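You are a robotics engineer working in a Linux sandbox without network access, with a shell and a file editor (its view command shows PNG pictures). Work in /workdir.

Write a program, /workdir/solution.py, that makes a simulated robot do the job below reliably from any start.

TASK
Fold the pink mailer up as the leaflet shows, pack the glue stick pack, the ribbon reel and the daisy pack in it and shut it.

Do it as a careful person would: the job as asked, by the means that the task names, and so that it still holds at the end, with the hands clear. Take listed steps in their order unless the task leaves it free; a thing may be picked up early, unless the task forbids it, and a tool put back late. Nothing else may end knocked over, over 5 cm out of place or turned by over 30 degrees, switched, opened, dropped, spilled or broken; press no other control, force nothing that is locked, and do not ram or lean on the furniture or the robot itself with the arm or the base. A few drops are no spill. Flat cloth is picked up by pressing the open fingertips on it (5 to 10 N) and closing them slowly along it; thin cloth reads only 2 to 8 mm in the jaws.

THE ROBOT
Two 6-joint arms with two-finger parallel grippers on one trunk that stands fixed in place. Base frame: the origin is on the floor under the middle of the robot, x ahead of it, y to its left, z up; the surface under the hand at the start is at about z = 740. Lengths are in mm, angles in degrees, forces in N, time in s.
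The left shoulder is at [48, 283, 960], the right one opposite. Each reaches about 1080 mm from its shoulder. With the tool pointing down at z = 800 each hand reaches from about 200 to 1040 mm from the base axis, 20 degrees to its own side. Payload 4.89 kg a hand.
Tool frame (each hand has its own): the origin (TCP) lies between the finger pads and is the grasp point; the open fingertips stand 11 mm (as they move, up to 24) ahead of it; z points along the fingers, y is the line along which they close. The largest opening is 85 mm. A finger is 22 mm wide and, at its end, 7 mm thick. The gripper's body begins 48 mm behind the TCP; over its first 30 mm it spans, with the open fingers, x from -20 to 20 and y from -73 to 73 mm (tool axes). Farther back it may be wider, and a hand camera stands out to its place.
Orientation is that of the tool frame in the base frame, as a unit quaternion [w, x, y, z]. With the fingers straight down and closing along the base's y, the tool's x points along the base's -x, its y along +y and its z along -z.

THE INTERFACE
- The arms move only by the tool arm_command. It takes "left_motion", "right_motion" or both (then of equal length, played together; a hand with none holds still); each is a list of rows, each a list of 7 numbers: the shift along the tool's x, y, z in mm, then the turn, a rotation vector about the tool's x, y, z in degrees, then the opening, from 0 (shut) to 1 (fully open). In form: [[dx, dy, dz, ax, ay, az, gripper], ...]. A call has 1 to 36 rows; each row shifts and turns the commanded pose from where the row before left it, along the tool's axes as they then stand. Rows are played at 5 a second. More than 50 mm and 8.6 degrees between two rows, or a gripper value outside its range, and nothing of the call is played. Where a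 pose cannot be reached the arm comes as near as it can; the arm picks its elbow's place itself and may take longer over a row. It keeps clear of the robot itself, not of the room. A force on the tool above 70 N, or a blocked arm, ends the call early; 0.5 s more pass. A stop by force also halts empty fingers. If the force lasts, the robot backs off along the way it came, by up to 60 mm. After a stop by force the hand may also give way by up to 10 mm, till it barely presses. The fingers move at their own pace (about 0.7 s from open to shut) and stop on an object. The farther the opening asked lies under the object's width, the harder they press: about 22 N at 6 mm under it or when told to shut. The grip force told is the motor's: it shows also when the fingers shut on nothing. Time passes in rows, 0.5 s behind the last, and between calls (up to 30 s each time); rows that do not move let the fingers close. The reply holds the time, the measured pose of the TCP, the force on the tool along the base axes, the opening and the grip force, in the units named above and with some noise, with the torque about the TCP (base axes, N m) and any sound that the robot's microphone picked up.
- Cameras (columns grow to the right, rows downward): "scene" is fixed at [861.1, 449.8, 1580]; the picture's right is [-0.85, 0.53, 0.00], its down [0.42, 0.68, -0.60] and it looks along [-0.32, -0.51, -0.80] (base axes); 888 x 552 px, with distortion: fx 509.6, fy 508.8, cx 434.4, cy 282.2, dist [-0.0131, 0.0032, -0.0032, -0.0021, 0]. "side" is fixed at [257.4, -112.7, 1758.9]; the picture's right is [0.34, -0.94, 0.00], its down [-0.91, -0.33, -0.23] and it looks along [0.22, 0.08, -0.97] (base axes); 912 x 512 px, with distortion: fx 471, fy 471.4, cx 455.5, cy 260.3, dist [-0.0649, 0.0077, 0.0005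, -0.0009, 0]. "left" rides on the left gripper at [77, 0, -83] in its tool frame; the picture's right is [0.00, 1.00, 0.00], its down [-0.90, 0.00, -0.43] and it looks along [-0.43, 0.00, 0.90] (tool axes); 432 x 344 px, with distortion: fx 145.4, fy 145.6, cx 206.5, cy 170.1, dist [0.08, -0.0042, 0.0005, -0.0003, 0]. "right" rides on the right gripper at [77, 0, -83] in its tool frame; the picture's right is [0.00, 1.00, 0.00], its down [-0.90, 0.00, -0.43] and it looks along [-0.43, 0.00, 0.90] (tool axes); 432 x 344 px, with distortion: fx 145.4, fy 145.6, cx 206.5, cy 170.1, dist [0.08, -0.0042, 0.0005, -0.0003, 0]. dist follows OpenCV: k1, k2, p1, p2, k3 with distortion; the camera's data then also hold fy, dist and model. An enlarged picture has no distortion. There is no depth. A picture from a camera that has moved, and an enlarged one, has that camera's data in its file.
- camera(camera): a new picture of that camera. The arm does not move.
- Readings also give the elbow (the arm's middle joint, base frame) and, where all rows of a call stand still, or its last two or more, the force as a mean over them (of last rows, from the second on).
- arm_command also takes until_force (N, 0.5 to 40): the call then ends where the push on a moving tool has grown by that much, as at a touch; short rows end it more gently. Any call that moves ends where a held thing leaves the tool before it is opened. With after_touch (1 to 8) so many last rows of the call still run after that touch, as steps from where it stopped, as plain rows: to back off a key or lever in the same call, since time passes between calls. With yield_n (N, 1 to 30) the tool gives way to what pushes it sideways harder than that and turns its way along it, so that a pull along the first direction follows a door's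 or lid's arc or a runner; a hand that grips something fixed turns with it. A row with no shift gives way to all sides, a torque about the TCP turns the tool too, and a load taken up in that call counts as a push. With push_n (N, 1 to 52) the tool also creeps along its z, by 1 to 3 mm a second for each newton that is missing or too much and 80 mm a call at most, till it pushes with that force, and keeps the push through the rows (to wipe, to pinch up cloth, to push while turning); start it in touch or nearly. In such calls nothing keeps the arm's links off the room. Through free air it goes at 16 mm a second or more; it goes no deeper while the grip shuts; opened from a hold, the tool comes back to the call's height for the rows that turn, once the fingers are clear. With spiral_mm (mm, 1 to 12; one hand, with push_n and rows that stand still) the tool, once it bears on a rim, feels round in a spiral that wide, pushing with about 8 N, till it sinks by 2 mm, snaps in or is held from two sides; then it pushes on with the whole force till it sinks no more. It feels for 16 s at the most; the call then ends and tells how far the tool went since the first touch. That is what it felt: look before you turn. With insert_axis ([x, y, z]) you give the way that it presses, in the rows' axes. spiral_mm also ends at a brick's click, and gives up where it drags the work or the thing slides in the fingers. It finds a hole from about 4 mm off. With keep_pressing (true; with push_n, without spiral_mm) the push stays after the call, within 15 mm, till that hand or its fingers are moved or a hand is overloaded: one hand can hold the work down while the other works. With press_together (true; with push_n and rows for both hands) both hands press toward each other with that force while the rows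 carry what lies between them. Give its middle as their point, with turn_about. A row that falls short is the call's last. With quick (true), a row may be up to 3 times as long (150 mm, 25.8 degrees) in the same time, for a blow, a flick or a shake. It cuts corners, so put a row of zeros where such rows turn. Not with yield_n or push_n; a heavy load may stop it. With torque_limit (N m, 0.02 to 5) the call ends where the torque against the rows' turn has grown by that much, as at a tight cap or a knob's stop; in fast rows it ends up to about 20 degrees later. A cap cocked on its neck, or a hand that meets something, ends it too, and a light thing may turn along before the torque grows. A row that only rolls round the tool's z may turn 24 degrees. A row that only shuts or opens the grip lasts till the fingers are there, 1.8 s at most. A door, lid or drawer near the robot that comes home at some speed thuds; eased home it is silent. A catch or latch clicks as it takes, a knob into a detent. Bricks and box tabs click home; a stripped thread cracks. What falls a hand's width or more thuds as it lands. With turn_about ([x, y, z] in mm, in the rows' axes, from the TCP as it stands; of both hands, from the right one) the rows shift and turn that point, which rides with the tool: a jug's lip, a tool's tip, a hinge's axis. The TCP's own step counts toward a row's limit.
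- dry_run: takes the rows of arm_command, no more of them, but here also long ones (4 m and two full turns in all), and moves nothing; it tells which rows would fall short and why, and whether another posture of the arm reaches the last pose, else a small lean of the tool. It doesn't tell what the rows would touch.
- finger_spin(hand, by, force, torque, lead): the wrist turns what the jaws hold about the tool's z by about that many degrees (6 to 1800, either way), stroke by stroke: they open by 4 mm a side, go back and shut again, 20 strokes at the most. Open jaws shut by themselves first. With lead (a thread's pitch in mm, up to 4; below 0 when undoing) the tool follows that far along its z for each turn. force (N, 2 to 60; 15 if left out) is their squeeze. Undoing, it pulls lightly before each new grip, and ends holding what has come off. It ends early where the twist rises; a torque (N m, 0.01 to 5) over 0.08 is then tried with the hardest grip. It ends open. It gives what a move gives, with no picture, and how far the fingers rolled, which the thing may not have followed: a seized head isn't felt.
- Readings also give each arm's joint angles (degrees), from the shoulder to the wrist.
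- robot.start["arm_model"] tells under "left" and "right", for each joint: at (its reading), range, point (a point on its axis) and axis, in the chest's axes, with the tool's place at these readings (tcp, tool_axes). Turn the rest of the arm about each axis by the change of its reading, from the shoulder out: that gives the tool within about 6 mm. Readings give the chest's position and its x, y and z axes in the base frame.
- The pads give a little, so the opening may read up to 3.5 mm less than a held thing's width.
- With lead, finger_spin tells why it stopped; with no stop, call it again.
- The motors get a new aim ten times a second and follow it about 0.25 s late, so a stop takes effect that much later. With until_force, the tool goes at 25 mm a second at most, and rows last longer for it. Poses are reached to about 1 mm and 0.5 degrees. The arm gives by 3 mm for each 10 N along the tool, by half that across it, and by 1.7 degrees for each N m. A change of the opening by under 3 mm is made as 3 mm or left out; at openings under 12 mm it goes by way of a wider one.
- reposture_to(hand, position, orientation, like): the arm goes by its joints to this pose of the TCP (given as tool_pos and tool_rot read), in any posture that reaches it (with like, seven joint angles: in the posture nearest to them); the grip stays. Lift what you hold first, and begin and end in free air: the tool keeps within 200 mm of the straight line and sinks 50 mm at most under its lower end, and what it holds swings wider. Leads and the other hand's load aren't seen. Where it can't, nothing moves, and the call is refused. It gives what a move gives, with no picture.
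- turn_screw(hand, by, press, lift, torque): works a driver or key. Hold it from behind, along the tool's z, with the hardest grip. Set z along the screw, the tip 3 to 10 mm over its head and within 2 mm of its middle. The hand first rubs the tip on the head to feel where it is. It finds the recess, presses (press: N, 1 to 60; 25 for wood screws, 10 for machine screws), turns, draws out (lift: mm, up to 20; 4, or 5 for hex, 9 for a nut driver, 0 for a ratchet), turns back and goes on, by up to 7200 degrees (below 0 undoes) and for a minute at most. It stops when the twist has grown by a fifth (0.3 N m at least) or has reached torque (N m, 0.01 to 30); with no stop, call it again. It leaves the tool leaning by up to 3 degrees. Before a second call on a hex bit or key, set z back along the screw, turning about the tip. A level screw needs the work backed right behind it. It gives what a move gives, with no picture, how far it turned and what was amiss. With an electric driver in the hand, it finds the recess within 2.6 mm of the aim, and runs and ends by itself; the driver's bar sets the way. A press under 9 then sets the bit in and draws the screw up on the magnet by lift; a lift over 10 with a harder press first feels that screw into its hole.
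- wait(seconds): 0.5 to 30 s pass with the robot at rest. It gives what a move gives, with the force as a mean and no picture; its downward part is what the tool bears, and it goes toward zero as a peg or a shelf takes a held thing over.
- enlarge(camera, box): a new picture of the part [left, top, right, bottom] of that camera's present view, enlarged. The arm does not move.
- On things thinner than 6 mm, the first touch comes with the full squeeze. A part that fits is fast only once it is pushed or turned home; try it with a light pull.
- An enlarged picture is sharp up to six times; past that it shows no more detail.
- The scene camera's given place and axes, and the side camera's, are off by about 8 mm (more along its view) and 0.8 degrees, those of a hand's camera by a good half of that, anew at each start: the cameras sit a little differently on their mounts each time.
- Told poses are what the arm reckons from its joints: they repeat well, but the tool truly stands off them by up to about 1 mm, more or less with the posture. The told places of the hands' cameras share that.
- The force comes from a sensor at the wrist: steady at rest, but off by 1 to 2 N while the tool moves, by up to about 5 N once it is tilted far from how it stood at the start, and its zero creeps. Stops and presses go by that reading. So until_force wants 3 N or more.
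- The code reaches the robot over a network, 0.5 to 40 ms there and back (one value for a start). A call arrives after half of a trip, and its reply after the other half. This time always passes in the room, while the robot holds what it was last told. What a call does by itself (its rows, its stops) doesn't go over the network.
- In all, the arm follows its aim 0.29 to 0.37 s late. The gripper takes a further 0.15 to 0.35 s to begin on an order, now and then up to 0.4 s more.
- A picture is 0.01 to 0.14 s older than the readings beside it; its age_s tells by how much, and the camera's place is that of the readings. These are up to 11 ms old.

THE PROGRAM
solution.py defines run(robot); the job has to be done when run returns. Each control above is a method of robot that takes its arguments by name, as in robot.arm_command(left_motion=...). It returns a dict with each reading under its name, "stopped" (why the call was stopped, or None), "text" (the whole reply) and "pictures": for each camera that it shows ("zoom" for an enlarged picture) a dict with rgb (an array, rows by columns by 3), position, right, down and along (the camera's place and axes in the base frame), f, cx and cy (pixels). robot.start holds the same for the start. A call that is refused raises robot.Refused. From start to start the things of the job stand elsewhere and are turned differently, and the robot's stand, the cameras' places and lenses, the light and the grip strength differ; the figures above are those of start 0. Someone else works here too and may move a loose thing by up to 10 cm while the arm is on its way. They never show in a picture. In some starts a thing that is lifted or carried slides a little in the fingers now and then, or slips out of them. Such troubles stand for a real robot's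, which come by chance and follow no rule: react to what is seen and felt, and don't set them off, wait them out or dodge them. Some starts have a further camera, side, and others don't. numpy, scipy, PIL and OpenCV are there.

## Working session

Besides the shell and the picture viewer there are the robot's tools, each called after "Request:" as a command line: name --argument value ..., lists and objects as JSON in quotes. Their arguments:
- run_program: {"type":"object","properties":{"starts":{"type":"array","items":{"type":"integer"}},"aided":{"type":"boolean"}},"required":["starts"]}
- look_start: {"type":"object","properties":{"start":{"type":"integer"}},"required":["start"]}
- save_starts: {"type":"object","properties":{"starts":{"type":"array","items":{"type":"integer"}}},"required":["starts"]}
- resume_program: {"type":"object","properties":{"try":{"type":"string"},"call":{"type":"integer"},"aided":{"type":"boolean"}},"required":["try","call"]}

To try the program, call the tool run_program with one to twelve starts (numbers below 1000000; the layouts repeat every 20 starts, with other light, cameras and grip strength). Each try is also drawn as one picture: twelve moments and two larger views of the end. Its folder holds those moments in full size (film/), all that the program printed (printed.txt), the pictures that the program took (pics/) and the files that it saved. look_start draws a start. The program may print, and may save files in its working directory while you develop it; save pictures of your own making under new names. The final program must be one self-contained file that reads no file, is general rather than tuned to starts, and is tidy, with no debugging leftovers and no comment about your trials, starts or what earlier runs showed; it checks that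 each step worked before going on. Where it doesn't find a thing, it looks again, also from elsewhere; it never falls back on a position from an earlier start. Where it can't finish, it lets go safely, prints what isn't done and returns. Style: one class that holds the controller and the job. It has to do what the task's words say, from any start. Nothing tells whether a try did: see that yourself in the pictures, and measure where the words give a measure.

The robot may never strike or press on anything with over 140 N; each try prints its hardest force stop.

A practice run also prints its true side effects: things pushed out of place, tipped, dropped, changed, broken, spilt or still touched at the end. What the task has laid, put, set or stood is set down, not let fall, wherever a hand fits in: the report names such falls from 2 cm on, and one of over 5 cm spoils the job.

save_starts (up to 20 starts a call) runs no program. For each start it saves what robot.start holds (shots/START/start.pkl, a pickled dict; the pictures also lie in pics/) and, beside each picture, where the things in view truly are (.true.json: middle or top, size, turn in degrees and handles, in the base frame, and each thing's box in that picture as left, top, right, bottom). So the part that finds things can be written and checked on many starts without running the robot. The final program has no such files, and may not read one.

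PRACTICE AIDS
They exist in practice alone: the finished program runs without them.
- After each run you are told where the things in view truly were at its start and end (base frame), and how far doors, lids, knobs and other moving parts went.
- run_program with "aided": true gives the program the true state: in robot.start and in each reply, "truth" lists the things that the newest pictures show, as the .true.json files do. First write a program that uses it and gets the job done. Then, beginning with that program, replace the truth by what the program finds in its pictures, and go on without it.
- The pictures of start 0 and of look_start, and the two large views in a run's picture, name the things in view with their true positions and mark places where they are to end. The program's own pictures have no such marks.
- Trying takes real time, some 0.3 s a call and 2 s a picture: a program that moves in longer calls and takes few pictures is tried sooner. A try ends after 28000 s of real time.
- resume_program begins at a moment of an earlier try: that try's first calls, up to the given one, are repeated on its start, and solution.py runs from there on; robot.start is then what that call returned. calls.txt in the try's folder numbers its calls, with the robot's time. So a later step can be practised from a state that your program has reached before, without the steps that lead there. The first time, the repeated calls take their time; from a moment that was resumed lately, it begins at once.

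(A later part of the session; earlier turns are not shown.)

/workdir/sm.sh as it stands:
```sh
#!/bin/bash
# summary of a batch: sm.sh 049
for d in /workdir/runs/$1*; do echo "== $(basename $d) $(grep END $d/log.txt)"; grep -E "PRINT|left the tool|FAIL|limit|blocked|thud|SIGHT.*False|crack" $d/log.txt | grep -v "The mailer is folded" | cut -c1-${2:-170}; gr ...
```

Request:
run_program --starts '[252,253,254,255,256,257,258,259,260,264,266,269]' --aided true

```text
start 252: the program ran to its end; ended at 562 s after 297 calls; force stops 0; side effects: none; picture: runs/065_start252/film.png
truly, at the start (base frame, mm): pink mailer middle [567.0, 130.0, 741.0], turned -68.0 degrees; glue stick pack middle [518.0, 485.0, 748.0], turned 77.0 degrees; pink mailer inside top [571.0, 131.0, 743.0], turned -68.0 degrees; ribbon reel middle [567.0, -223.0, 749.0], turned 177.0 degrees; daisy pack middle [537.0, -337.0, 749.0], turned -92.0 degrees; pink mailer left outer wall middle [518.0, 250.0, 741.0], turned to -0.0 degrees (shut 90.0, open 0.0); pink mailer left wall top middle [505.0, 283.0, 741.0], turned to 0.0 degrees (shut 90.0, open 0.0); pink mailer left back ear middle [603.0, 273.0, 741.0], turned to 0.0 degrees (shut 90.0, open 0.0); pink mailer left inner wall middle [493.0, 315.0, 741.0], turned to 0.0 degrees (shut 90.0, open 0.0); pink mailer left front ear middle [442.0, 209.0, 741.0], turned to -0.0 degrees (shut 90.0, open 0.0); pink mailer left lid wing middle [688.0, 297.0, 741.0], turned to 0.0 degrees (shut 90.0, open 0.0); pink mailer back wall middle [649.0, 163.0, 741.0], turned to -0.0 degrees (shut 90.0, open 0.0); pink mailer front wall middle [485.0, 97.0, 741.0], turned to 0.0 degrees (shut 90.0, open 0.0); pink mailer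 lid middle [729.0, 195.0, 741.0], turned to -0.0 degrees (shut 90.0, open 0.0); pink mailer right inner wall middle [641.0, -55.0, 741.0], turned to 0.0 degrees (shut 90.0, open 0.0); pink mailer right back ear middle [692.0, 51.0, 741.0], turned to 0.0 degrees (shut 90.0, open 0.0)
truly, at the end (base frame, mm): pink mailer left wall top middle [588.0, 98.0, 805.0], turned to 85.5 degrees (shut 90.0, open 0.0); pink mailer right wall top middle [594.0, -93.0, 805.0], turned to 88.1 degrees (shut 90.0, open 0.0); pink mailer left outer wall middle [588.0, 101.0, 773.0], turned to 89.6 degrees (shut 90.0, open 0.0); pink mailer left inner wall middle [588.0, 94.0, 774.0], turned to 93.9 degrees (shut 90.0, open 0.0); pink mailer right outer wall middle [594.0, -96.0, 773.0], turned to 89.6 degrees (shut 90.0, open 0.0); pink mailer right inner wall middle [594.0, -89.0, 774.0], turned to 91.2 degrees (shut 90.0, open 0.0); pink mailer lid middle [591.0, 3.0, 802.0], turned to 91.2 degrees (shut 90.0, open 0.0)
truly, parts that move: pink mailer left outer wall turns from 90 (shut) to 0 (open) degrees: -0 at the start, -0 to 90.4 on the way, 89.6 at the end; pink mailer left wall top turns from 90 (shut) to 0 (open) degrees: 0 at the start, 0 to 98.5 on the way, 85.5 at the end; pink mailer left back ear turns from 90 (shut) to 0 (open) degrees: 0 at the start, -54 to 154.7 on the way, 89.5 at the end; pink mailer left inner wall turns from 90 (shut) to 0 (open) degrees: 0 at the start, 0 to 109.7 on the way, 93.9 at the end; pink mailer left front ear turns from 90 (shut) to 0 (open) degrees: -0 at the start, -0 to 164.3 on the way, 89.5 at the end; pink mailer left lid wing turns from 90 (shut) to 0 (open) degrees: 0 at the start, 0 to 97.1 on the way, 89 at the end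; pink mailer back wall turns from 90 (shut) to 0 (open) degrees: -0 at the start, -0.2 to 154.7 on the way, 91.2 at the end; pink mailer front wall turns from 90 (shut) to 0 (open) degrees: 0 at the start, 0 to 89.9 on the way, 89.2 at the end
The mailer is folded, packed and shut.

start 253: the program ran to its end; ended at 563 s after 302 calls; force stops 0; side effects: none; picture: runs/065_start253/film.png
truly, at the start (base frame, mm): pink mailer middle [528.0, 73.0, 741.0], turned -73.0 degrees; glue stick pack middle [628.0, 407.0, 748.0], turned -49.0 degrees; pink mailer inside top [532.0, 74.0, 743.0], turned -73.0 degrees; ribbon reel middle [659.0, -320.0, 749.0], turned -141.0 degrees; daisy pack middle [807.0, -140.0, 749.0], turned 93.0 degrees; pink mailer right inner wall middle [588.0, -117.0, 741.0], turned to 0.0 degrees (shut 90.0, open 0.0); pink mailer right wall top middle [577.0, -84.0, 741.0], turned to 0.0 degrees (shut 90.0, open 0.0); pink mailer left back ear middle [575.0, 214.0, 741.0], turned to 0.0 degrees (shut 90.0, open 0.0); pink mailer left lid wing middle [662.0, 231.0, 741.0], turned to 0.0 degrees (shut 90.0, open 0.0); pink mailer right outer wall middle [567.0, -51.0, 741.0], turned to -0.0 degrees (shut 90.0, open 0.0); pink mailer left outer wall middle [489.0, 197.0, 741.0], turned to -0.0 degrees (shut 90.0, open 0.0); pink mailer back wall middle [612.0, 99.0, 741.0], turned to -0.0 degrees (shut 90.0, open 0.0); pink mailer left wall top middle [479.0, 230.0, 741.0], turned to 0.0 degrees (shut 90.0, open 0.0); pink mailer lid middle [695.0, 125.0, 741.0], turned to -0.0 degrees (shut 90.0, open 0.0); pink mailer right front ear middle [481.0, -67.0, 741.0], turned to -0.0 degrees (shut 90.0, open 0.0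); pink mailer left inner wall middle [469.0, 263.0, 741.0], turned to 0.0 degrees (shut 90.0, open 0.0)
truly, at the end (base frame, mm): pink mailer left wall top middle [590.0, 100.0, 805.0], turned to 86.9 degrees (shut 90.0, open 0.0); pink mailer right wall top middle [592.0, -91.0, 805.0], turned to 89.9 degrees (shut 90.0, open 0.0); pink mailer left outer wall middle [590.0, 103.0, 773.0], turned to 89.6 degrees (shut 90.0, open 0.0); pink mailer left inner wall middle [590.0, 96.0, 774.0], turned to 92.5 degrees (shut 90.0, open 0.0); pink mailer left lid wing middle [591.0, 92.0, 779.0], turned to 89.0 degrees (shut 90.0, open 0.0); pink mailer right outer wall middle [592.0, -94.0, 773.0], turned to 89.6 degrees (shut 90.0, open 0.0); pink mailer right inner wall middle [592.0, -87.0, 774.0], turned to 89.5 degrees (shut 90.0, open 0.0); pink mailer right lid wing middle [593.0, -83.0, 779.0], turned to 89.0 degrees (shut 90.0, open 0.0); pink mailer lid middle [591.0, 4.0, 802.0], turned to 91.2 degrees (shut 90.0, open 0.0); pink mailer front wall middle [534.0, 4.0, 773.0], turned to 89.2 degrees (shut 90.0, open 0.0); pink mailer tuck flap middle [537.0, 4.0, 772.0], turned to 88.4 degrees (shut 90.0, open 0.0)
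truly, parts that move: pink mailer right inner wall turns from 90 (shut) to 0 (open) degrees: 0 at the start, 0 to 109.8 on the way, 89.5 at the end; pink mailer right wall top turns from 90 (shut) to 0 (open) degrees: 0 at the start, 0 to 99.7 on the way, 89.9 at the end; pink mailer left back ear turns from 90 (shut) to 0 (open) degrees: 0 at the start, -55.5 to 158.8 on the way, 89.5 at the end; pink mailer left lid wing turns from 90 (shut) to 0 (open) degrees: 0 at the start, 0 to 97.4 on the way, 89 at the end; pink mailer right outer wall turns from 90 (shut) to 0 (open) degrees: -0 at the start, -0.1 to 90.4 on the way, 89.6 at the end; pink mailer left outer wall turns from 90 (shut) to 0 (open) degrees: -0 at the start, -0.4 to 90.5 on the way, 89.6 at the end; pink mailer back wall turns from 90 (shut) to 0 (open) degrees: -0 at the start, -0.2 to 155.2 on the way, 91.2 at the end; pink mailer left wall top turns from 90 (shut) to 0 (open) degrees: 0 at the start, 0 to 99.2 on the way, 86.9 at the end
The mailer is folded, packed and shut.

start 254: the program ran to its end; ended at 564 s after 295 calls; force stops 0; side effects: none; picture: runs/065_start254/film.png
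truly, at the start (base frame, mm): pink mailer middle [551.0, -69.0, 741.0], turned -92.0 degrees; glue stick pack middle [592.0, 287.0, 748.0], turned 16.0 degrees; pink mailer inside top [555.0, -69.0, 743.0], turned -92.0 degrees; ribbon reel middle [499.0, -401.0, 749.0], turned 79.0 degrees; daisy pack middle [617.0, -387.0, 749.0], turned 105.0 degrees; pink mailer left inner wall middle [560.0, 130.0, 741.0], turned to 0.0 degrees (shut 90.0, open 0.0); pink mailer left wall top middle [558.0, 96.0, 741.0], turned to 0.0 degrees (shut 90.0, open 0.0); pink mailer right inner wall middle [543.0, -268.0, 741.0], turned to 0.0 degrees (shut 90.0, open 0.0); pink mailer left outer wall middle [557.0, 61.0, 741.0], turned to -0.0 degrees (shut 90.0, open 0.0); pink mailer right wall top middle [545.0, -234.0, 741.0], turned to 0.0 degrees (shut 90.0, open 0.0); pink mailer left front ear middle [470.0, 55.0, 741.0], turned to -0.0 degrees (shut 90.0, open 0.0); pink mailer right outer wall middle [546.0, -199.0, 741.0], turned to -0.0 degrees (shut 90.0, open 0.0); pink mailer left back ear middle [643.0, 48.0, 741.0], turned to 0.0 degrees (shut 90.0, open 0.0); pink mailer right front ear middle [460.0, -185.0, 741.0], turned to -0.0 degrees (shut 90.0, open 0.0); pink mailer right back ear middle [633.0, -192.0, 741.0], turned to 0.0 degrees (shut 90.0, open 0.0); pink mailer left lid wing middle [731.0, 34.0, 741.0], turned to 0.0 degrees (shut 90.0, open 0.0)
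truly, at the end (base frame, mm): pink mailer middle [598.0, -3.0, 741.0], turned -91.0 degrees; pink mailer right wall top middle [596.0, -98.0, 805.0], turned to 85.7 degrees (shut 90.0, open 0.0); pink mailer left wall top middle [601.0, 92.0, 805.0], turned to 87.7 degrees (shut 90.0, open 0.0); pink mailer right outer wall middle [596.0, -102.0, 773.0], turned to 89.6 degrees (shut 90.0, open 0.0); pink mailer right inner wall middle [596.0, -95.0, 774.0], turned to 93.7 degrees (shut 90.0, open 0.0); pink mailer right lid wing middle [597.0, -91.0, 779.0], turned to 89.0 degrees (shut 90.0, open 0.0); pink mailer left outer wall middle [601.0, 95.0, 773.0], turned to 89.6 degrees (shut 90.0, open 0.0); pink mailer left inner wall middle [601.0, 88.0, 774.0], turned to 91.6 degrees (shut 90.0, open 0.0); pink mailer left lid wing middle [602.0, 84.0, 779.0], turned to 89.0 degrees (shut 90.0, open 0.0)
truly, parts that move: pink mailer left inner wall turns from 90 (shut) to 0 (open) degrees: 0 at the start, 0 to 109.6 on the way, 91.6 at the end; pink mailer left wall top turns from 90 (shut) to 0 (open) degrees: 0 at the start, 0 to 99.8 on the way, 87.7 at the end; pink mailer right inner wall turns from 90 (shut) to 0 (open) degrees: 0 at the start, 0 to 110.1 on the way, 93.7 at the end; pink mailer left outer wall turns from 90 (shut) to 0 (open) degrees: -0 at the start, -0 to 90.4 on the way, 89.6 at the end; pink mailer right wall top turns from 90 (shut) to 0 (open) degrees: 0 at the start, 0 to 98.8 on the way, 85.7 at the end; pink mailer left front ear turns from 90 (shut) to 0 (open) degrees: -0 at the start, -0 to 162.9 on the way, 89.5 at the end; pink mailer right outer wall turns from 90 (shut) to 0 (open) degrees: -0 at the start, -0 to 90.4 on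 the way, 89.6 at the end; pink mailer left back ear turns from 90 (shut) to 0 (open) degrees: 0 at the start, -57.3 to 158.8 on the way, 89.5 at the end
The mailer is folded, packed and shut.

start 255: the program ran to its end; ended at 603 s after 340 calls; force stops 0; side effects: none; picture: runs/065_start255/film.png
truly, at the start (base frame, mm): pink mailer middle [609.0, -27.0, 741.0], turned 121.0 degrees; glue stick pack middle [594.0, 276.0, 748.0], turned 127.0 degrees; pink mailer inside top [605.0, -29.0, 743.0], turned 121.0 degrees; ribbon reel middle [604.0, -444.0, 749.0], turned 118.0 degrees; daisy pack middle [651.0, -303.0, 749.0], turned 98.0 degrees; pink mailer right inner wall middle [507.0, 144.0, 741.0], turned to 0.0 degrees (shut 90.0, open 0.0); pink mailer right wall top middle [524.0, 115.0, 741.0], turned to 0.0 degrees (shut 90.0, open 0.0); pink mailer right outer wall middle [542.0, 85.0, 741.0], turned to -0.0 degrees (shut 90.0, open 0.0); pink mailer right front ear middle [622.0, 120.0, 741.0], turned to -0.0 degrees (shut 90.0, open 0.0); pink mailer right back ear middle [473.0, 32.0, 741.0], turned to 0.0 degrees (shut 90.0, open 0.0); pink mailer left lid wing middle [515.0, -211.0, 741.0], turned to 0.0 degrees (shut 90.0, open 0.0); pink mailer front wall middle [684.0, 18.0, 741.0], turned to 0.0 degrees (shut 90.0, open 0.0); pink mailer left back ear middle [596.0, -174.0, 741.0], turned to 0.0 degrees (shut 90.0, open 0.0); pink mailer right lid wing middle [402.0, -22.0, 741.0], turned to 0.0 degrees (shut 90.0, open 0.0); pink mailer back wall middle [533.0, -72.0, 741.0], turned to -0.0 degrees (shut 90.0, open 0.0); pink mailer left inner wall middle [711.0, -198.0, 741.0], turned to 0.0 degrees (shut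 90.0, open 0.0)
truly, at the end (base frame, mm): pink mailer right wall top middle [594.0, -95.0, 805.0], turned to 87.6 degrees (shut 90.0, open 0.0); pink mailer left wall top middle [594.0, 96.0, 805.0], turned to 87.9 degrees (shut 90.0, open 0.0); pink mailer right outer wall middle [594.0, -98.0, 773.0], turned to 89.6 degrees (shut 90.0, open 0.0); pink mailer left outer wall middle [594.0, 99.0, 773.0], turned to 89.6 degrees (shut 90.0, open 0.0); pink mailer right inner wall middle [594.0, -91.0, 774.0], turned to 91.7 degrees (shut 90.0, open 0.0); pink mailer left inner wall middle [594.0, 92.0, 774.0], turned to 91.5 degrees (shut 90.0, open 0.0); pink mailer right lid wing middle [594.0, -87.0, 779.0], turned to 89.0 degrees (shut 90.0, open 0.0); pink mailer left lid wing middle [595.0, 88.0, 779.0], turned to 89.0 degrees (shut 90.0, open 0.0)
truly, parts that move: pink mailer right inner wall turns from 90 (shut) to 0 (open) degrees: 0 at the start, 0 to 109.7 on the way, 91.7 at the end; pink mailer right wall top turns from 90 (shut) to 0 (open) degrees: 0 at the start, 0 to 98.9 on the way, 87.6 at the end; pink mailer right outer wall turns from 90 (shut) to 0 (open) degrees: -0 at the start, -0.6 to 90.5 on the way, 89.6 at the end; pink mailer right front ear turns from 90 (shut) to 0 (open) degrees: -0 at the start, -0 to 166.5 on the way, 89.5 at the end; pink mailer right back ear turns from 90 (shut) to 0 (open) degrees: 0 at the start, -55.6 to 157.9 on the way, 89.5 at the end; pink mailer left lid wing turns from 90 (shut) to 0 (open) degrees: 0 at the start, -4.7 to 94.7 on the way, 89 at the end; pink mailer front wall turns from 90 (shut) to 0 (open) degrees: 0 at the start, 0 to 90.5 on the way, 89.2 at the end; pink mailer left back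 ear turns from 90 (shut) to 0 (open) degrees: 0 at the start, -55.6 to 157.4 on the way, 89.5 at the end
Trouble: the ribbon reel slipped from the fingers
The mailer is folded, packed and shut.

start 256: the program ran to its end; ended at 557 s after 300 calls; force stops 0; side effects: none; picture: runs/065_start256/film.png
truly, at the start (base frame, mm): pink mailer middle [491.0, -43.0, 741.0], turned -107.0 degrees; glue stick pack middle [477.0, 254.0, 748.0], turned -17.0 degrees; pink mailer inside top [495.0, -44.0, 743.0], turned -107.0 degrees; ribbon reel middle [429.0, -322.0, 749.0], turned -149.0 degrees; daisy pack middle [660.0, -398.0, 749.0], turned 12.0 degrees; pink mailer right inner wall middle [434.0, -234.0, 741.0], turned to 0.0 degrees (shut 90.0, open 0.0); pink mailer right wall top middle [443.0, -201.0, 741.0], turned to 0.0 degrees (shut 90.0, open 0.0); pink mailer left wall top middle [539.0, 115.0, 741.0], turned to 0.0 degrees (shut 90.0, open 0.0); pink mailer left outer wall middle [528.0, 81.0, 741.0], turned to -0.0 degrees (shut 90.0, open 0.0); pink mailer left inner wall middle [548.0, 148.0, 741.0], turned to 0.0 degrees (shut 90.0, open 0.0); pink mailer right back ear middle [539.0, -183.0, 741.0], turned to 0.0 degrees (shut 90.0, open 0.0); pink mailer right outer wall middle [453.0, -168.0, 741.0], turned to -0.0 degrees (shut 90.0, open 0.0); pink mailer left back ear middle [609.0, 47.0, 741.0], turned to 0.0 degrees (shut 90.0, open 0.0); pink mailer left front ear middle [443.0, 97.0, 741.0], turned to -0.0 degrees (shut 90.0, open 0.0); pink mailer right lid wing middle [627.0, -199.0, 741.0], turned to 0.0 degrees (shut 90.0, open 0.0); pink mailer left lid wing middle [690.0, 12.0, 741.0], turned to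 0.0 degrees (shut 90.0, open 0.0)
truly, at the end (base frame, mm): pink mailer right wall top middle [589.0, -95.0, 805.0], turned to 86.6 degrees (shut 90.0, open 0.0); pink mailer left wall top middle [592.0, 95.0, 805.0], turned to 87.8 degrees (shut 90.0, open 0.0); pink mailer right outer wall middle [589.0, -99.0, 773.0], turned to 89.6 degrees (shut 90.0, open 0.0); pink mailer left outer wall middle [592.0, 98.0, 773.0], turned to 89.6 degrees (shut 90.0, open 0.0); pink mailer right inner wall middle [589.0, -92.0, 774.0], turned to 92.8 degrees (shut 90.0, open 0.0); pink mailer right lid wing middle [590.0, -88.0, 779.0], turned to 89.0 degrees (shut 90.0, open 0.0); pink mailer left inner wall middle [592.0, 91.0, 774.0], turned to 91.6 degrees (shut 90.0, open 0.0)
truly, parts that move: pink mailer right inner wall turns from 90 (shut) to 0 (open) degrees: 0 at the start, 0 to 110.5 on the way, 92.8 at the end; pink mailer right wall top turns from 90 (shut) to 0 (open) degrees: 0 at the start, 0 to 99 on the way, 86.6 at the end; pink mailer left wall top turns from 90 (shut) to 0 (open) degrees: 0 at the start, 0 to 99.6 on the way, 87.8 at the end; pink mailer left outer wall turns from 90 (shut) to 0 (open) degrees: -0 at the start, -0 to 90.4 on the way, 89.6 at the end; pink mailer left inner wall turns from 90 (shut) to 0 (open) degrees: 0 at the start, 0 to 108.5 on the way, 91.6 at the end; pink mailer right back ear turns from 90 (shut) to 0 (open) degrees: 0 at the start, -56.7 to 159.1 on the way, 89.5 at the end; pink mailer right outer wall turns from 90 (shut) to 0 (open) degrees: -0 at the start, -0 to 90.5 on the way, 89.6 at the end; pink mailer left back ear turns from 90 (shut) to 0 (open) degrees: 0 at the start, -56.7 to 156.2 on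 the way, 89.5 at the end
The mailer is folded, packed and shut.

start 257: the program ran to its end; ended at 586 s after 313 calls; force stops 0; side effects: none; picture: runs/065_start257/film.png
truly, at the start (base frame, mm): pink mailer middle [581.0, 112.0, 741.0], turned -64.0 degrees; glue stick pack middle [634.0, 417.0, 748.0], turned -84.0 degrees; pink mailer inside top [584.0, 114.0, 743.0], turned -64.0 degrees; ribbon reel middle [527.0, -158.0, 749.0], turned -65.0 degrees; daisy pack middle [657.0, -224.0, 749.0], turned -34.0 degrees; pink mailer left inner wall middle [494.0, 291.0, 741.0], turned to 0.0 degrees (shut 90.0, open 0.0); pink mailer left wall top middle [509.0, 260.0, 741.0], turned to 0.0 degrees (shut 90.0, open 0.0); pink mailer left back ear middle [607.0, 258.0, 741.0], turned to 0.0 degrees (shut 90.0, open 0.0); pink mailer left outer wall middle [524.0, 229.0, 741.0], turned to -0.0 degrees (shut 90.0, open 0.0); pink mailer left lid wing middle [690.0, 287.0, 741.0], turned to 0.0 degrees (shut 90.0, open 0.0); pink mailer right front ear middle [555.0, -34.0, 741.0], turned to -0.0 degrees (shut 90.0, open 0.0); pink mailer left front ear middle [451.0, 182.0, 741.0], turned to -0.0 degrees (shut 90.0, open 0.0); pink mailer right inner wall middle [668.0, -67.0, 741.0], turned to 0.0 degrees (shut 90.0, open 0.0); pink mailer right wall top middle [653.0, -36.0, 741.0], turned to 0.0 degrees (shut 90.0, open 0.0); pink mailer right outer wall middle [638.0, -5.0, 741.0], turned to -0.0 degrees (shut 90.0, open 0.0); pink mailer back wall middle [660.0, 150.0, 741.0], turned to -0.0 degrees (shut 90.0, open 0.0)
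truly, at the end (base frame, mm): pink mailer left wall top middle [592.0, 95.0, 805.0], turned to 86.4 degrees (shut 90.0, open 0.0); pink mailer right wall top middle [594.0, -95.0, 805.0], turned to 86.7 degrees (shut 90.0, open 0.0); pink mailer left outer wall middle [592.0, 99.0, 773.0], turned to 89.6 degrees (shut 90.0, open 0.0); pink mailer right outer wall middle [594.0, -98.0, 773.0], turned to 89.6 degrees (shut 90.0, open 0.0); pink mailer left inner wall middle [592.0, 92.0, 774.0], turned to 93.0 degrees (shut 90.0, open 0.0); pink mailer left lid wing middle [593.0, 88.0, 779.0], turned to 88.9 degrees (shut 90.0, open 0.0); pink mailer right inner wall middle [594.0, -91.0, 774.0], turned to 92.6 degrees (shut 90.0, open 0.0)
truly, parts that move: pink mailer left inner wall turns from 90 (shut) to 0 (open) degrees: 0 at the start, 0 to 111 on the way, 93 at the end; pink mailer left wall top turns from 90 (shut) to 0 (open) degrees: 0 at the start, 0 to 98.8 on the way, 86.4 at the end; pink mailer left back ear turns from 90 (shut) to 0 (open) degrees: 0 at the start, -55.9 to 155.5 on the way, 89.5 at the end; pink mailer left outer wall turns from 90 (shut) to 0 (open) degrees: -0 at the start, -0.3 to 90.5 on the way, 89.6 at the end; pink mailer left lid wing turns from 90 (shut) to 0 (open) degrees: 0 at the start, 0 to 95.1 on the way, 88.9 at the end; pink mailer right front ear turns from 90 (shut) to 0 (open) degrees: -0 at the start, -0 to 166.9 on the way, 89.5 at the end; pink mailer left front ear turns from 90 (shut) to 0 (open) degrees: -0 at the start, -0 to 167.7 on the way, 89.5 at the end; pink mailer right inner wall turns from 90 (shut) to 0 (open) degrees: 0 at the start, 0 to 105.9 on the way, 92.6 at the end
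The mailer is folded, packed and shut.

start 258: the program ran to its end; ended at 561 s after 315 calls; force stops 0; side effects: none; picture: runs/065_start258/film.png
truly, at the start (base frame, mm): pink mailer middle [673.0, 109.0, 741.0], turned 24.0 degrees; glue stick pack middle [554.0, 516.0, 748.0], turned -17.0 degrees; pink mailer inside top [671.0, 112.0, 743.0], turned 24.0 degrees; ribbon reel middle [574.0, -320.0, 749.0], turned -141.0 degrees; daisy pack middle [609.0, -175.0, 749.0], turned 130.0 degrees; pink mailer tuck flap middle [568.0, 344.0, 741.0], turned to -0.0 degrees (shut 90.0, open 0.0); pink mailer lid middle [601.0, 268.0, 741.0], turned to -0.0 degrees (shut 90.0, open 0.0); pink mailer left lid wing middle [501.0, 223.0, 741.0], turned to 0.0 degrees (shut 90.0, open 0.0); pink mailer right lid wing middle [702.0, 313.0, 741.0], turned to 0.0 degrees (shut 90.0, open 0.0); pink mailer back wall middle [637.0, 189.0, 741.0], turned to -0.0 degrees (shut 90.0, open 0.0); pink mailer left front ear middle [599.0, -19.0, 741.0], turned to -0.0 degrees (shut 90.0, open 0.0); pink mailer left back ear middle [528.0, 139.0, 741.0], turned to 0.0 degrees (shut 90.0, open 0.0); pink mailer right back ear middle [747.0, 237.0, 741.0], turned to 0.0 degrees (shut 90.0, open 0.0); pink mailer front wall middle [708.0, 29.0, 741.0], turned to 0.0 degrees (shut 90.0, open 0.0); pink mailer left outer wall middle [554.0, 56.0, 741.0], turned to -0.0 degrees (shut 90.0, open 0.0); pink mailer right outer wall middle [791.0, 162.0, 741.0], turned to -0.0 degrees (shut 90.0, open 0.0)
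truly, at the end (base frame, mm): pink mailer left wall top middle [593.0, 96.0, 805.0], turned to 87.9 degrees (shut 90.0, open 0.0); pink mailer right wall top middle [594.0, -94.0, 805.0], turned to 89.8 degrees (shut 90.0, open 0.0); pink mailer left outer wall middle [593.0, 99.0, 773.0], turned to 89.6 degrees (shut 90.0, open 0.0); pink mailer right outer wall middle [594.0, -98.0, 773.0], turned to 89.6 degrees (shut 90.0, open 0.0); pink mailer left inner wall middle [593.0, 92.0, 774.0], turned to 91.4 degrees (shut 90.0, open 0.0); pink mailer left lid wing middle [594.0, 88.0, 779.0], turned to 89.0 degrees (shut 90.0, open 0.0); pink mailer right inner wall middle [594.0, -90.0, 774.0], turned to 89.6 degrees (shut 90.0, open 0.0); pink mailer right lid wing middle [595.0, -86.0, 779.0], turned to 89.0 degrees (shut 90.0, open 0.0)
truly, parts that move: pink mailer tuck flap turns from 90 (shut) to 0 (open) degrees: -0 at the start, -1.9 to 126.1 on the way, 88.2 at the end; pink mailer lid turns from 90 (shut) to 0 (open) degrees: -0 at the start, -50.2 to 91.4 on the way, 91.3 at the end; pink mailer left lid wing turns from 90 (shut) to 0 (open) degrees: 0 at the start, -0.4 to 94.8 on the way, 89 at the end; pink mailer right lid wing turns from 90 (shut) to 0 (open) degrees: 0 at the start, -5.2 to 96.1 on the way, 89 at the end; pink mailer back wall turns from 90 (shut) to 0 (open) degrees: -0 at the start, -0.2 to 154.9 on the way, 91.1 at the end; pink mailer left front ear turns from 90 (shut) to 0 (open) degrees: -0 at the start, -0 to 162.8 on the way, 89.5 at the end; pink mailer left back ear turns from 90 (shut) to 0 (open) degrees: 0 at the start, -54.6 to 159.4 on the way, 89.5 at the end; pink mailer right back ear turns from 90 (shut)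 to 0 (open) degrees: 0 at the start, -54.6 to 160 on the way, 89.5 at the end
The mailer is folded, packed and shut.

start 259: the program ran to its end; ended at 578 s after 314 calls; force stops 0; side effects: none; picture: runs/065_start259/film.png
truly, at the start (base frame, mm): pink mailer middle [677.0, 47.0, 741.0], turned -72.0 degrees; glue stick pack middle [687.0, 349.0, 748.0], turned 138.0 degrees; pink mailer inside top [681.0, 48.0, 743.0], turned -72.0 degrees; ribbon reel middle [729.0, -264.0, 749.0], turned 59.0 degrees; daisy pack middle [937.0, -144.0, 749.0], turned 165.0 degrees; pink mailer left inner wall middle [614.0, 236.0, 741.0], turned to 0.0 degrees (shut 90.0, open 0.0); pink mailer left wall top middle [625.0, 203.0, 741.0], turned to 0.0 degrees (shut 90.0, open 0.0); pink mailer left outer wall middle [636.0, 170.0, 741.0], turned to -0.0 degrees (shut 90.0, open 0.0); pink mailer left back ear middle [721.0, 188.0, 741.0], turned to 0.0 degrees (shut 90.0, open 0.0); pink mailer right front ear middle [632.0, -95.0, 741.0], turned to -0.0 degrees (shut 90.0, open 0.0); pink mailer left lid wing middle [808.0, 206.0, 741.0], turned to 0.0 degrees (shut 90.0, open 0.0); pink mailer left front ear middle [557.0, 133.0, 741.0], turned to -0.0 degrees (shut 90.0, open 0.0); pink mailer front wall middle [594.0, 19.0, 741.0], turned to 0.0 degrees (shut 90.0, open 0.0); pink mailer right wall top middle [729.0, -110.0, 741.0], turned to 0.0 degrees (shut 90.0, open 0.0); pink mailer right outer wall middle [718.0, -77.0, 741.0], turned to -0.0 degrees (shut 90.0, open 0.0); pink mailer right inner wall middle [740.0, -142.0, 741.0], turned to 0.0 degrees (shut 90.0, open 0.0)
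truly, at the end (base frame, mm): pink mailer right wall top middle [600.0, -96.0, 805.0], turned to 87.5 degrees (shut 90.0, open 0.0); pink mailer left wall top middle [609.0, 95.0, 805.0], turned to 87.0 degrees (shut 90.0, open 0.0); pink mailer right outer wall middle [599.0, -99.0, 773.0], turned to 89.6 degrees (shut 90.0, open 0.0); pink mailer right inner wall middle [600.0, -92.0, 774.0], turned to 91.9 degrees (shut 90.0, open 0.0); pink mailer right lid wing middle [601.0, -88.0, 779.0], turned to 89.0 degrees (shut 90.0, open 0.0); pink mailer left outer wall middle [609.0, 98.0, 773.0], turned to 89.6 degrees (shut 90.0, open 0.0); pink mailer left inner wall middle [609.0, 91.0, 774.0], turned to 92.4 degrees (shut 90.0, open 0.0); pink mailer left lid wing middle [609.0, 87.0, 779.0], turned to 89.0 degrees (shut 90.0, open 0.0)
truly, parts that move: pink mailer left inner wall turns from 90 (shut) to 0 (open) degrees: 0 at the start, 0 to 110.8 on the way, 92.4 at the end; pink mailer left wall top turns from 90 (shut) to 0 (open) degrees: 0 at the start, 0 to 99.2 on the way, 87 at the end; pink mailer left outer wall turns from 90 (shut) to 0 (open) degrees: -0 at the start, -2 to 90.4 on the way, 89.6 at the end; pink mailer left back ear turns from 90 (shut) to 0 (open) degrees: 0 at the start, -56.1 to 161.9 on the way, 89.5 at the end; pink mailer right front ear turns from 90 (shut) to 0 (open) degrees: -0 at the start, -0 to 160.8 on the way, 89.5 at the end; pink mailer left lid wing turns from 90 (shut) to 0 (open) degrees: 0 at the start, 0 to 95.6 on the way, 89 at the end; pink mailer left front ear turns from 90 (shut) to 0 (open) degrees: -0 at the start, -0 to 163.3 on the way, 89.5 at the end; pink mailer front wall turns from 90 (shut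) to 0 (open) degrees: 0 at the start, 0 to 89.9 on the way, 89.2 at the end
The mailer is folded, packed and shut.

start 260: the program ran to its end; ended at 556 s after 299 calls; force stops 0; side effects: none; picture: runs/065_start260/film.png
truly, at the start (base frame, mm): pink mailer middle [522.0, 48.0, 741.0], turned -111.0 degrees; glue stick pack middle [681.0, 317.0, 748.0], turned -34.0 degrees; pink mailer inside top [526.0, 47.0, 743.0], turned -111.0 degrees; ribbon reel middle [593.0, -387.0, 749.0], turned 111.0 degrees; daisy pack middle [443.0, -308.0, 749.0], turned 139.0 degrees; pink mailer right lid wing middle [645.0, -118.0, 741.0], turned to 0.0 degrees (shut 90.0, open 0.0); pink mailer left inner wall middle [594.0, 234.0, 741.0], turned to 0.0 degrees (shut 90.0, open 0.0); pink mailer left wall top middle [582.0, 202.0, 741.0], turned to 0.0 degrees (shut 90.0, open 0.0); pink mailer left outer wall middle [569.0, 169.0, 741.0], turned to -0.0 degrees (shut 90.0, open 0.0); pink mailer left back ear middle [646.0, 129.0, 741.0], turned to 0.0 degrees (shut 90.0, open 0.0); pink mailer right back ear middle [559.0, -95.0, 741.0], turned to 0.0 degrees (shut 90.0, open 0.0); leaflet middle [939.0, -128.0, 873.0], turned -87.0 degrees; pink mailer left front ear middle [485.0, 191.0, 741.0], turned to -0.0 degrees (shut 90.0, open 0.0); pink mailer left lid wing middle [725.0, 88.0, 741.0], turned to 0.0 degrees (shut 90.0, open 0.0); pink mailer right inner wall middle [450.0, -137.0, 741.0], turned to 0.0 degrees (shut 90.0, open 0.0); pink mailer tuck flap middle [762.0, -45.0, 741.0], turned to -0.0 degrees (shut 90.0, open 0.0)
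truly, at the end (base frame, mm): pink mailer right wall top middle [588.0, -95.0, 805.0], turned to 87.4 degrees (shut 90.0, open 0.0); pink mailer left wall top middle [596.0, 95.0, 805.0], turned to 87.8 degrees (shut 90.0, open 0.0); pink mailer right outer wall middle [588.0, -99.0, 773.0], turned to 89.6 degrees (shut 90.0, open 0.0); pink mailer left outer wall middle [596.0, 98.0, 773.0], turned to 89.6 degrees (shut 90.0, open 0.0); pink mailer right inner wall middle [588.0, -91.0, 774.0], turned to 92.0 degrees (shut 90.0, open 0.0); pink mailer right lid wing middle [589.0, -87.0, 779.0], turned to 89.0 degrees (shut 90.0, open 0.0); pink mailer left inner wall middle [596.0, 91.0, 774.0], turned to 91.6 degrees (shut 90.0, open 0.0); pink mailer front wall middle [535.0, 2.0, 773.0], turned to 89.2 degrees (shut 90.0, open 0.0); pink mailer tuck flap middle [538.0, 2.0, 772.0], turned to 88.3 degrees (shut 90.0, open 0.0)
truly, parts that move: pink mailer right lid wing turns from 90 (shut) to 0 (open) degrees: 0 at the start, -0.2 to 97.2 on the way, 89 at the end; pink mailer left inner wall turns from 90 (shut) to 0 (open) degrees: 0 at the start, 0 to 108.8 on the way, 91.6 at the end; pink mailer left wall top turns from 90 (shut) to 0 (open) degrees: 0 at the start, 0 to 99.6 on the way, 87.8 at the end; pink mailer left outer wall turns from 90 (shut) to 0 (open) degrees: -0 at the start, -0 to 90.4 on the way, 89.6 at the end; pink mailer left back ear turns from 90 (shut) to 0 (open) degrees: 0 at the start, -54 to 159.2 on the way, 89.5 at the end; pink mailer right back ear turns from 90 (shut) to 0 (open) degrees: 0 at the start, -54 to 158.5 on the way, 89.5 at the end; pink mailer left front ear turns from 90 (shut) to 0 (open) degrees: -0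 at the start, -0 to 162.4 on the way, 89.5 at the end; pink mailer left lid wing turns from 90 (shut) to 0 (open) degrees: 0 at the start, -5 to 94.6 on the way, 89 at the end
The mailer is folded, packed and shut.

start 264: the program ran to its end; ended at 583 s after 313 calls; force stops 0; side effects: none; picture: runs/065_start264/film.png
truly, at the start (base frame, mm): pink mailer middle [707.0, -147.0, 741.0], turned -10.0 degrees; glue stick pack middle [600.0, 288.0, 748.0], turned 42.0 degrees; pink mailer inside top [708.0, -143.0, 743.0], turned -10.0 degrees; ribbon reel middle [669.0, -322.0, 749.0], turned 20.0 degrees; daisy pack middle [562.0, -275.0, 749.0], turned 92.0 degrees; pink mailer left front ear middle [574.0, -212.0, 741.0], turned to -0.0 degrees (shut 90.0, open 0.0); pink mailer front wall middle [692.0, -233.0, 741.0], turned to 0.0 degrees (shut 90.0, open 0.0); pink mailer left lid wing middle [628.0, 44.0, 741.0], turned to 0.0 degrees (shut 90.0, open 0.0); pink mailer left back ear middle [603.0, -41.0, 741.0], turned to 0.0 degrees (shut 90.0, open 0.0); pink mailer tuck flap middle [750.0, 107.0, 741.0], turned to -0.0 degrees (shut 90.0, open 0.0); pink mailer left outer wall middle [579.0, -125.0, 741.0], turned to -0.0 degrees (shut 90.0, open 0.0); pink mailer left wall top middle [545.0, -119.0, 741.0], turned to 0.0 degrees (shut 90.0, open 0.0); pink mailer lid middle [736.0, 25.0, 741.0], turned to -0.0 degrees (shut 90.0, open 0.0); pink mailer left inner wall middle [511.0, -113.0, 741.0], turned to 0.0 degrees (shut 90.0, open 0.0); pink mailer right front ear middle [811.0, -252.0, 741.0], turned to -0.0 degrees (shut 90.0, open 0.0); pink mailer back wall middle [722.0, -60.0, 741.0], turned to -0.0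 degrees (shut 90.0, open 0.0)
truly, at the end (base frame, mm): pink mailer left wall top middle [605.0, 97.0, 805.0], turned to 86.8 degrees (shut 90.0, open 0.0); pink mailer right wall top middle [604.0, -94.0, 805.0], turned to 87.4 degrees (shut 90.0, open 0.0); pink mailer left outer wall middle [605.0, 100.0, 773.0], turned to 89.6 degrees (shut 90.0, open 0.0); pink mailer right outer wall middle [604.0, -97.0, 773.0], turned to 89.6 degrees (shut 90.0, open 0.0); pink mailer left inner wall middle [605.0, 93.0, 774.0], turned to 92.5 degrees (shut 90.0, open 0.0); pink mailer left lid wing middle [606.0, 89.0, 779.0], turned to 89.0 degrees (shut 90.0, open 0.0); pink mailer right inner wall middle [604.0, -90.0, 774.0], turned to 91.9 degrees (shut 90.0, open 0.0); pink mailer right lid wing middle [606.0, -86.0, 779.0], turned to 89.0 degrees (shut 90.0, open 0.0)
truly, parts that move: pink mailer left front ear turns from 90 (shut) to 0 (open) degrees: -0 at the start, -0 to 162.5 on the way, 89.5 at the end; pink mailer front wall turns from 90 (shut) to 0 (open) degrees: 0 at the start, 0 to 90.4 on the way, 89.3 at the end; pink mailer left lid wing turns from 90 (shut) to 0 (open) degrees: 0 at the start, 0 to 96.3 on the way, 89 at the end; pink mailer left back ear turns from 90 (shut) to 0 (open) degrees: 0 at the start, -58.5 to 157.9 on the way, 89.5 at the end; pink mailer tuck flap turns from 90 (shut) to 0 (open) degrees: -0 at the start, -2.5 to 118.3 on the way, 88.1 at the end; pink mailer left outer wall turns from 90 (shut) to 0 (open) degrees: -0 at the start, -0 to 90.4 on the way, 89.6 at the end; pink mailer left wall top turns from 90 (shut) to 0 (open) degrees: 0 at the start, 0 to 99.1 on the way, 86.8 at the end; pink mailer lid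 turns from 90 (shut) to 0 (open) degrees: -0 at the start, -50.2 to 91.5 on the way, 91.5 at the end
The mailer is folded, packed and shut.

start 266: the program ran to its end; ended at 545 s after 287 calls; force stops 0; side effects: none; picture: runs/065_start266/film.png
truly, at the start (base frame, mm): pink mailer middle [710.0, 10.0, 741.0], turned -154.0 degrees; glue stick pack middle [769.0, 209.0, 748.0], turned 13.0 degrees; pink mailer inside top [711.0, 6.0, 743.0], turned -154.0 degrees; ribbon reel middle [660.0, -503.0, 749.0], turned 114.0 degrees; daisy pack middle [710.0, -310.0, 749.0], turned 2.0 degrees; pink mailer right lid wing middle [688.0, -196.0, 741.0], turned to 0.0 degrees (shut 90.0, open 0.0); pink mailer right front ear middle [564.0, 34.0, 741.0], turned to -0.0 degrees (shut 90.0, open 0.0); pink mailer right back ear middle [640.0, -121.0, 741.0], turned to 0.0 degrees (shut 90.0, open 0.0); pink mailer front wall middle [671.0, 88.0, 741.0], turned to 0.0 degrees (shut 90.0, open 0.0); pink mailer right outer wall middle [593.0, -48.0, 741.0], turned to -0.0 degrees (shut 90.0, open 0.0); pink mailer right inner wall middle [531.0, -78.0, 741.0], turned to 0.0 degrees (shut 90.0, open 0.0); pink mailer right wall top middle [562.0, -63.0, 741.0], turned to -0.0 degrees (shut 90.0, open 0.0); pink mailer tuck flap middle [823.0, -221.0, 741.0], turned to -0.0 degrees (shut 90.0, open 0.0); pink mailer lid middle [787.0, -147.0, 741.0], turned to -0.0 degrees (shut 90.0, open 0.0); pink mailer left front ear middle [779.0, 140.0, 741.0], turned to -0.0 degrees (shut 90.0, open 0.0); pink mailer back wall middle [748.0, -70.0, 741.0], turned to -0.0 degrees (shut 90.0, open 0.0)
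truly, at the end (base frame, mm): pink mailer left wall top middle [611.0, 98.0, 805.0], turned to 85.1 degrees (shut 90.0, open 0.0); pink mailer right wall top middle [606.0, -93.0, 805.0], turned to 87.3 degrees (shut 90.0, open 0.0); pink mailer left outer wall middle [611.0, 101.0, 773.0], turned to 89.6 degrees (shut 90.0, open 0.0); pink mailer right outer wall middle [606.0, -96.0, 773.0], turned to 89.6 degrees (shut 90.0, open 0.0); pink mailer left inner wall middle [611.0, 94.0, 774.0], turned to 94.2 degrees (shut 90.0, open 0.0); pink mailer left lid wing middle [612.0, 90.0, 779.0], turned to 89.0 degrees (shut 90.0, open 0.0); pink mailer right inner wall middle [606.0, -89.0, 774.0], turned to 92.0 degrees (shut 90.0, open 0.0); pink mailer right lid wing middle [607.0, -85.0, 779.0], turned to 89.0 degrees (shut 90.0, open 0.0)
truly, parts that move: pink mailer right lid wing turns from 90 (shut) to 0 (open) degrees: 0 at the start, 0 to 96.2 on the way, 89 at the end; pink mailer right front ear turns from 90 (shut) to 0 (open) degrees: -0 at the start, -0 to 163.8 on the way, 89.5 at the end; pink mailer right back ear turns from 90 (shut) to 0 (open) degrees: 0 at the start, -57.2 to 159 on the way, 89.5 at the end; pink mailer front wall turns from 90 (shut) to 0 (open) degrees: 0 at the start, 0 to 90 on the way, 89.3 at the end; pink mailer right outer wall turns from 90 (shut) to 0 (open) degrees: -0 at the start, -0 to 90.5 on the way, 89.6 at the end; pink mailer right inner wall turns from 90 (shut) to 0 (open) degrees: 0 at the start, 0 to 110 on the way, 92 at the end; pink mailer right wall top turns from 90 (shut) to 0 (open) degrees: -0 at the start, -0 to 98.2 on the way, 87.3 at the end; pink mailer tuck flap turns from 90 (shut) to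 0 (open) degrees: -0 at the start, -2.3 to 121 on the way, 88.2 at the end
The mailer is folded, packed and shut.

start 269: the program ran to its end; ended at 567 s after 304 calls; force stops 0; side effects: none; picture: runs/065_start269/film.png
truly, at the start (base frame, mm): pink mailer middle [716.0, 31.0, 741.0], turned 99.0 degrees; glue stick pack middle [545.0, 285.0, 748.0], turned -11.0 degrees; pink mailer inside top [712.0, 30.0, 743.0], turned 99.0 degrees; ribbon reel middle [520.0, -181.0, 749.0], turned 65.0 degrees; daisy pack middle [711.0, -318.0, 749.0], turned -34.0 degrees; pink mailer right inner wall middle [685.0, 227.0, 741.0], turned to 0.0 degrees (shut 90.0, open 0.0); pink mailer right wall top middle [690.0, 194.0, 741.0], turned to 0.0 degrees (shut 90.0, open 0.0); pink mailer right back ear middle [612.0, 136.0, 741.0], turned to 0.0 degrees (shut 90.0, open 0.0); pink mailer right outer wall middle [696.0, 159.0, 741.0], turned to -0.0 degrees (shut 90.0, open 0.0); pink mailer right lid wing middle [526.0, 112.0, 741.0], turned to 0.0 degrees (shut 90.0, open 0.0); pink mailer right front ear middle [783.0, 163.0, 741.0], turned to -0.0 degrees (shut 90.0, open 0.0); pink mailer left inner wall middle [748.0, -166.0, 741.0], turned to 0.0 degrees (shut 90.0, open 0.0); pink mailer left wall top middle [742.0, -132.0, 741.0], turned to 0.0 degrees (shut 90.0, open 0.0); pink mailer left back ear middle [650.0, -101.0, 741.0], turned to 0.0 degrees (shut 90.0, open 0.0); pink mailer left lid wing middle [561.0, -106.0, 741.0], turned to 0.0 degrees (shut 90.0, open 0.0); pink mailer back wall middle [629.0, 17.0, 741.0], turned to -0.0 degrees (shut 90.0, open 0.0)
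truly, at the end (base frame, mm): pink mailer right wall top middle [596.0, -97.0, 805.0], turned to 86.5 degrees (shut 90.0, open 0.0); pink mailer left wall top middle [596.0, 93.0, 805.0], turned to 88.3 degrees (shut 90.0, open 0.0); pink mailer right outer wall middle [596.0, -100.0, 773.0], turned to 89.6 degrees (shut 90.0, open 0.0); pink mailer left outer wall middle [596.0, 97.0, 773.0], turned to 89.6 degrees (shut 90.0, open 0.0); pink mailer right inner wall middle [596.0, -93.0, 774.0], turned to 92.9 degrees (shut 90.0, open 0.0); pink mailer right lid wing middle [597.0, -89.0, 779.0], turned to 89.0 degrees (shut 90.0, open 0.0); pink mailer left inner wall middle [596.0, 90.0, 774.0], turned to 91.1 degrees (shut 90.0, open 0.0); pink mailer left lid wing middle [597.0, 86.0, 779.0], turned to 89.0 degrees (shut 90.0, open 0.0)
truly, parts that move: pink mailer right inner wall turns from 90 (shut) to 0 (open) degrees: 0 at the start, 0 to 110 on the way, 92.9 at the end; pink mailer right wall top turns from 90 (shut) to 0 (open) degrees: 0 at the start, 0 to 98.8 on the way, 86.5 at the end; pink mailer right back ear turns from 90 (shut) to 0 (open) degrees: 0 at the start, -55.3 to 158.6 on the way, 89.5 at the end; pink mailer right outer wall turns from 90 (shut) to 0 (open) degrees: -0 at the start, -0.4 to 90.5 on the way, 89.6 at the end; pink mailer right lid wing turns from 90 (shut) to 0 (open) degrees: 0 at the start, 0 to 96.7 on the way, 89 at the end; pink mailer right front ear turns from 90 (shut) to 0 (open) degrees: -0 at the start, -0 to 163.2 on the way, 89.5 at the end; pink mailer left inner wall turns from 90 (shut) to 0 (open) degrees: 0 at the start, 0 to 109.9 on the way, 91.1 at the end; pink mailer left wall top turns from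 90 (shut) to 0 (open) degrees: 0 at the start, 0 to 99.7 on the way, 88.3 at the end
The mailer is folded, packed and shut.
```

```bash
cd /workdir; cp -r src src_065; ./sm.sh 065; grep -h "pinch_roll" runs/065*/log.txt | awk '{print $2}' | sort | uniq -c; grep -h "pinch_roll" runs/065*/log.txt | grep -E "pinch_roll:10(4[0-9]|5[0-9]|6[0-9])" | tail -0; grep -n "at_wall(hand, 21)" solution.py
```

```text
== 065_start252 END t 562.3 real 1775
     * {'stopped in row 3 (left hand)': 'the held thing left the tool'}
  SIGHT glue stick pack False [517.  485.5  76.5] ([518.0, 485.0, 748.0], 77.0)
  SIGHT ribbon reel False [ 671. -380.    0.] ([670.0, -383.0, 749.0], 178.0)
  LOC shut:1390 moved 1.2 pose [588.2   2.3 -87.9] agree 898 1.00 {'lid': 88}  box -1,3,1,-0d 1s
== 065_start253 END t 563.3 real 1768
     * {'stopped in row 3 (right hand)': 'the held thing left the tool'}
  LOC shut:1390 moved 1.9 pose [588.7   5.5 -89. ] agree 979 1.00 {'lid': 87}  box 1,2,1,-0d 1s
== 065_start254 END t 563.5 real 1836
  SIGHT daisy pack False [ 566.  -439.5   15. ] ([566.0, -443.0, 749.0], 106.0)
  LOC shut:1390 moved 1.0 pose [597.1  -4.  -91.7] agree 852 1.00 {'lid': 87}  box -1,1,1,1d 1s
== 065_start255 END t 603.2 real 1926
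     * {'stopped in row 3 (right hand)': 'the held thing left the tool'}
     * {'stopped in row 1 (right hand)': 'the held thing left the tool'}
PRINT Trouble: the ribbon reel slipped from the fingers
  LOC shut:1390 moved 1.6 pose [591.4   0.3 -89.8] agree 1153 1.00 {'lid': 86}  box -1,3,1,-0d 1s
== 065_start256 END t 557.2 real 1801
     * {'stopped in row 3 (right hand)': 'the held thing left the tool'}
   low 0.86 536 hold_blank:962
   low 0.84 493 hold_blank:966
   low 0.86 685 crease_flap:1279
   low 0.85 708 lay_in:866
   low 0.85 693 lay_in:866
   low 0.84 704 lay_in:866
   low 0.85 716 shut:1373
  LOC shut:1390 moved 0.7 pose [588.7  -1.8 -90.9] agree 749 0.92 {'lid': 87}  box -2,2,1,-0d 1s
== 065_start257 END t 585.8 real 1929
  LOC shut:1390 moved 0.6 pose [589.2   0.2 -89.6] agree 1171 1.00 {'lid': 87}  box 0,4,1,-0d 1s
== 065_start258 END t 561.2 real 1775
     * {'stopped in row 3 (right hand)': 'the held thing left the tool'}
  SIGHT glue stick pack False [553.5 515.5 164.2] ([554.0, 516.0, 748.0], -17.0)
  LOC shut:1390 moved 0.7 pose [592.6   0.6 -89.4] agree 1124 1.00 {'lid': 86}  box -0,1,1,-1d 1s
== 065_start259 END t 577.8 real 1823
  SIGHT daisy pack False [ 938. -143.   75.] ([937.0, -144.0, 749.0], 165.0)
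     * {'stopped in row 3 (left hand)': 'the held thing left the tool'}
  LOC shut:1390 moved 1.6 pose [602.7  -1.1 -93.2] agree 940 0.96 {'lid': 87}  box -0,1,1,0d 1s
== 065_start260 END t 556.1 real 1750
  SIGHT ribbon reel False [ 593.  -384.5    0. ] ([593.0, -387.0, 749.0], 111.0)
   low 0.91 517 flatten_tops:1248
  LOC shut:1390 moved 0.6 pose [589.9  -0.8 -93.2] agree 816 1.00 {'lid': 89}  box -1,2,1,1d 1s
== 065_start264 END t 582.4 real 1885
  LOC shut:1390 moved 2.8 pose [604.    2.7 -90.1] agree 887 1.00 {'lid': 87}  box 2,-0,1,0d 1s
== 065_start266 END t 544.4 real 1717
  SIGHT daisy pack False [ 710. -308.    3.] ([710.0, -310.0, 749.0], 2.0)
     * {'stopped in row 3 (right hand)': 'the held thing left the tool'}
  LOC shut:1390 moved 1.6 pose [608.1   2.5 -92.4] agree 1062 1.00 {'lid': 87}  box -1,1,1,0d 1s
== 065_start269 END t 567.1 real 1782
  SIGHT glue stick pack False [546.  283.  168.8] ([545.0, 285.0, 748.0], -11.0)
  LOC shut:1390 moved 2.1 pose [595.1  -3.2 -90. ] agree 1117 1.00 {'lid': 88}  box -1,1,1,0d 1s
    103 pinch_roll:1193
     24 pinch_roll:1194
     24 pinch_roll:1195
     24 pinch_roll:1196
1196:            self.move({hand: self.at_wall(hand, 21)}, hold=2)
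```

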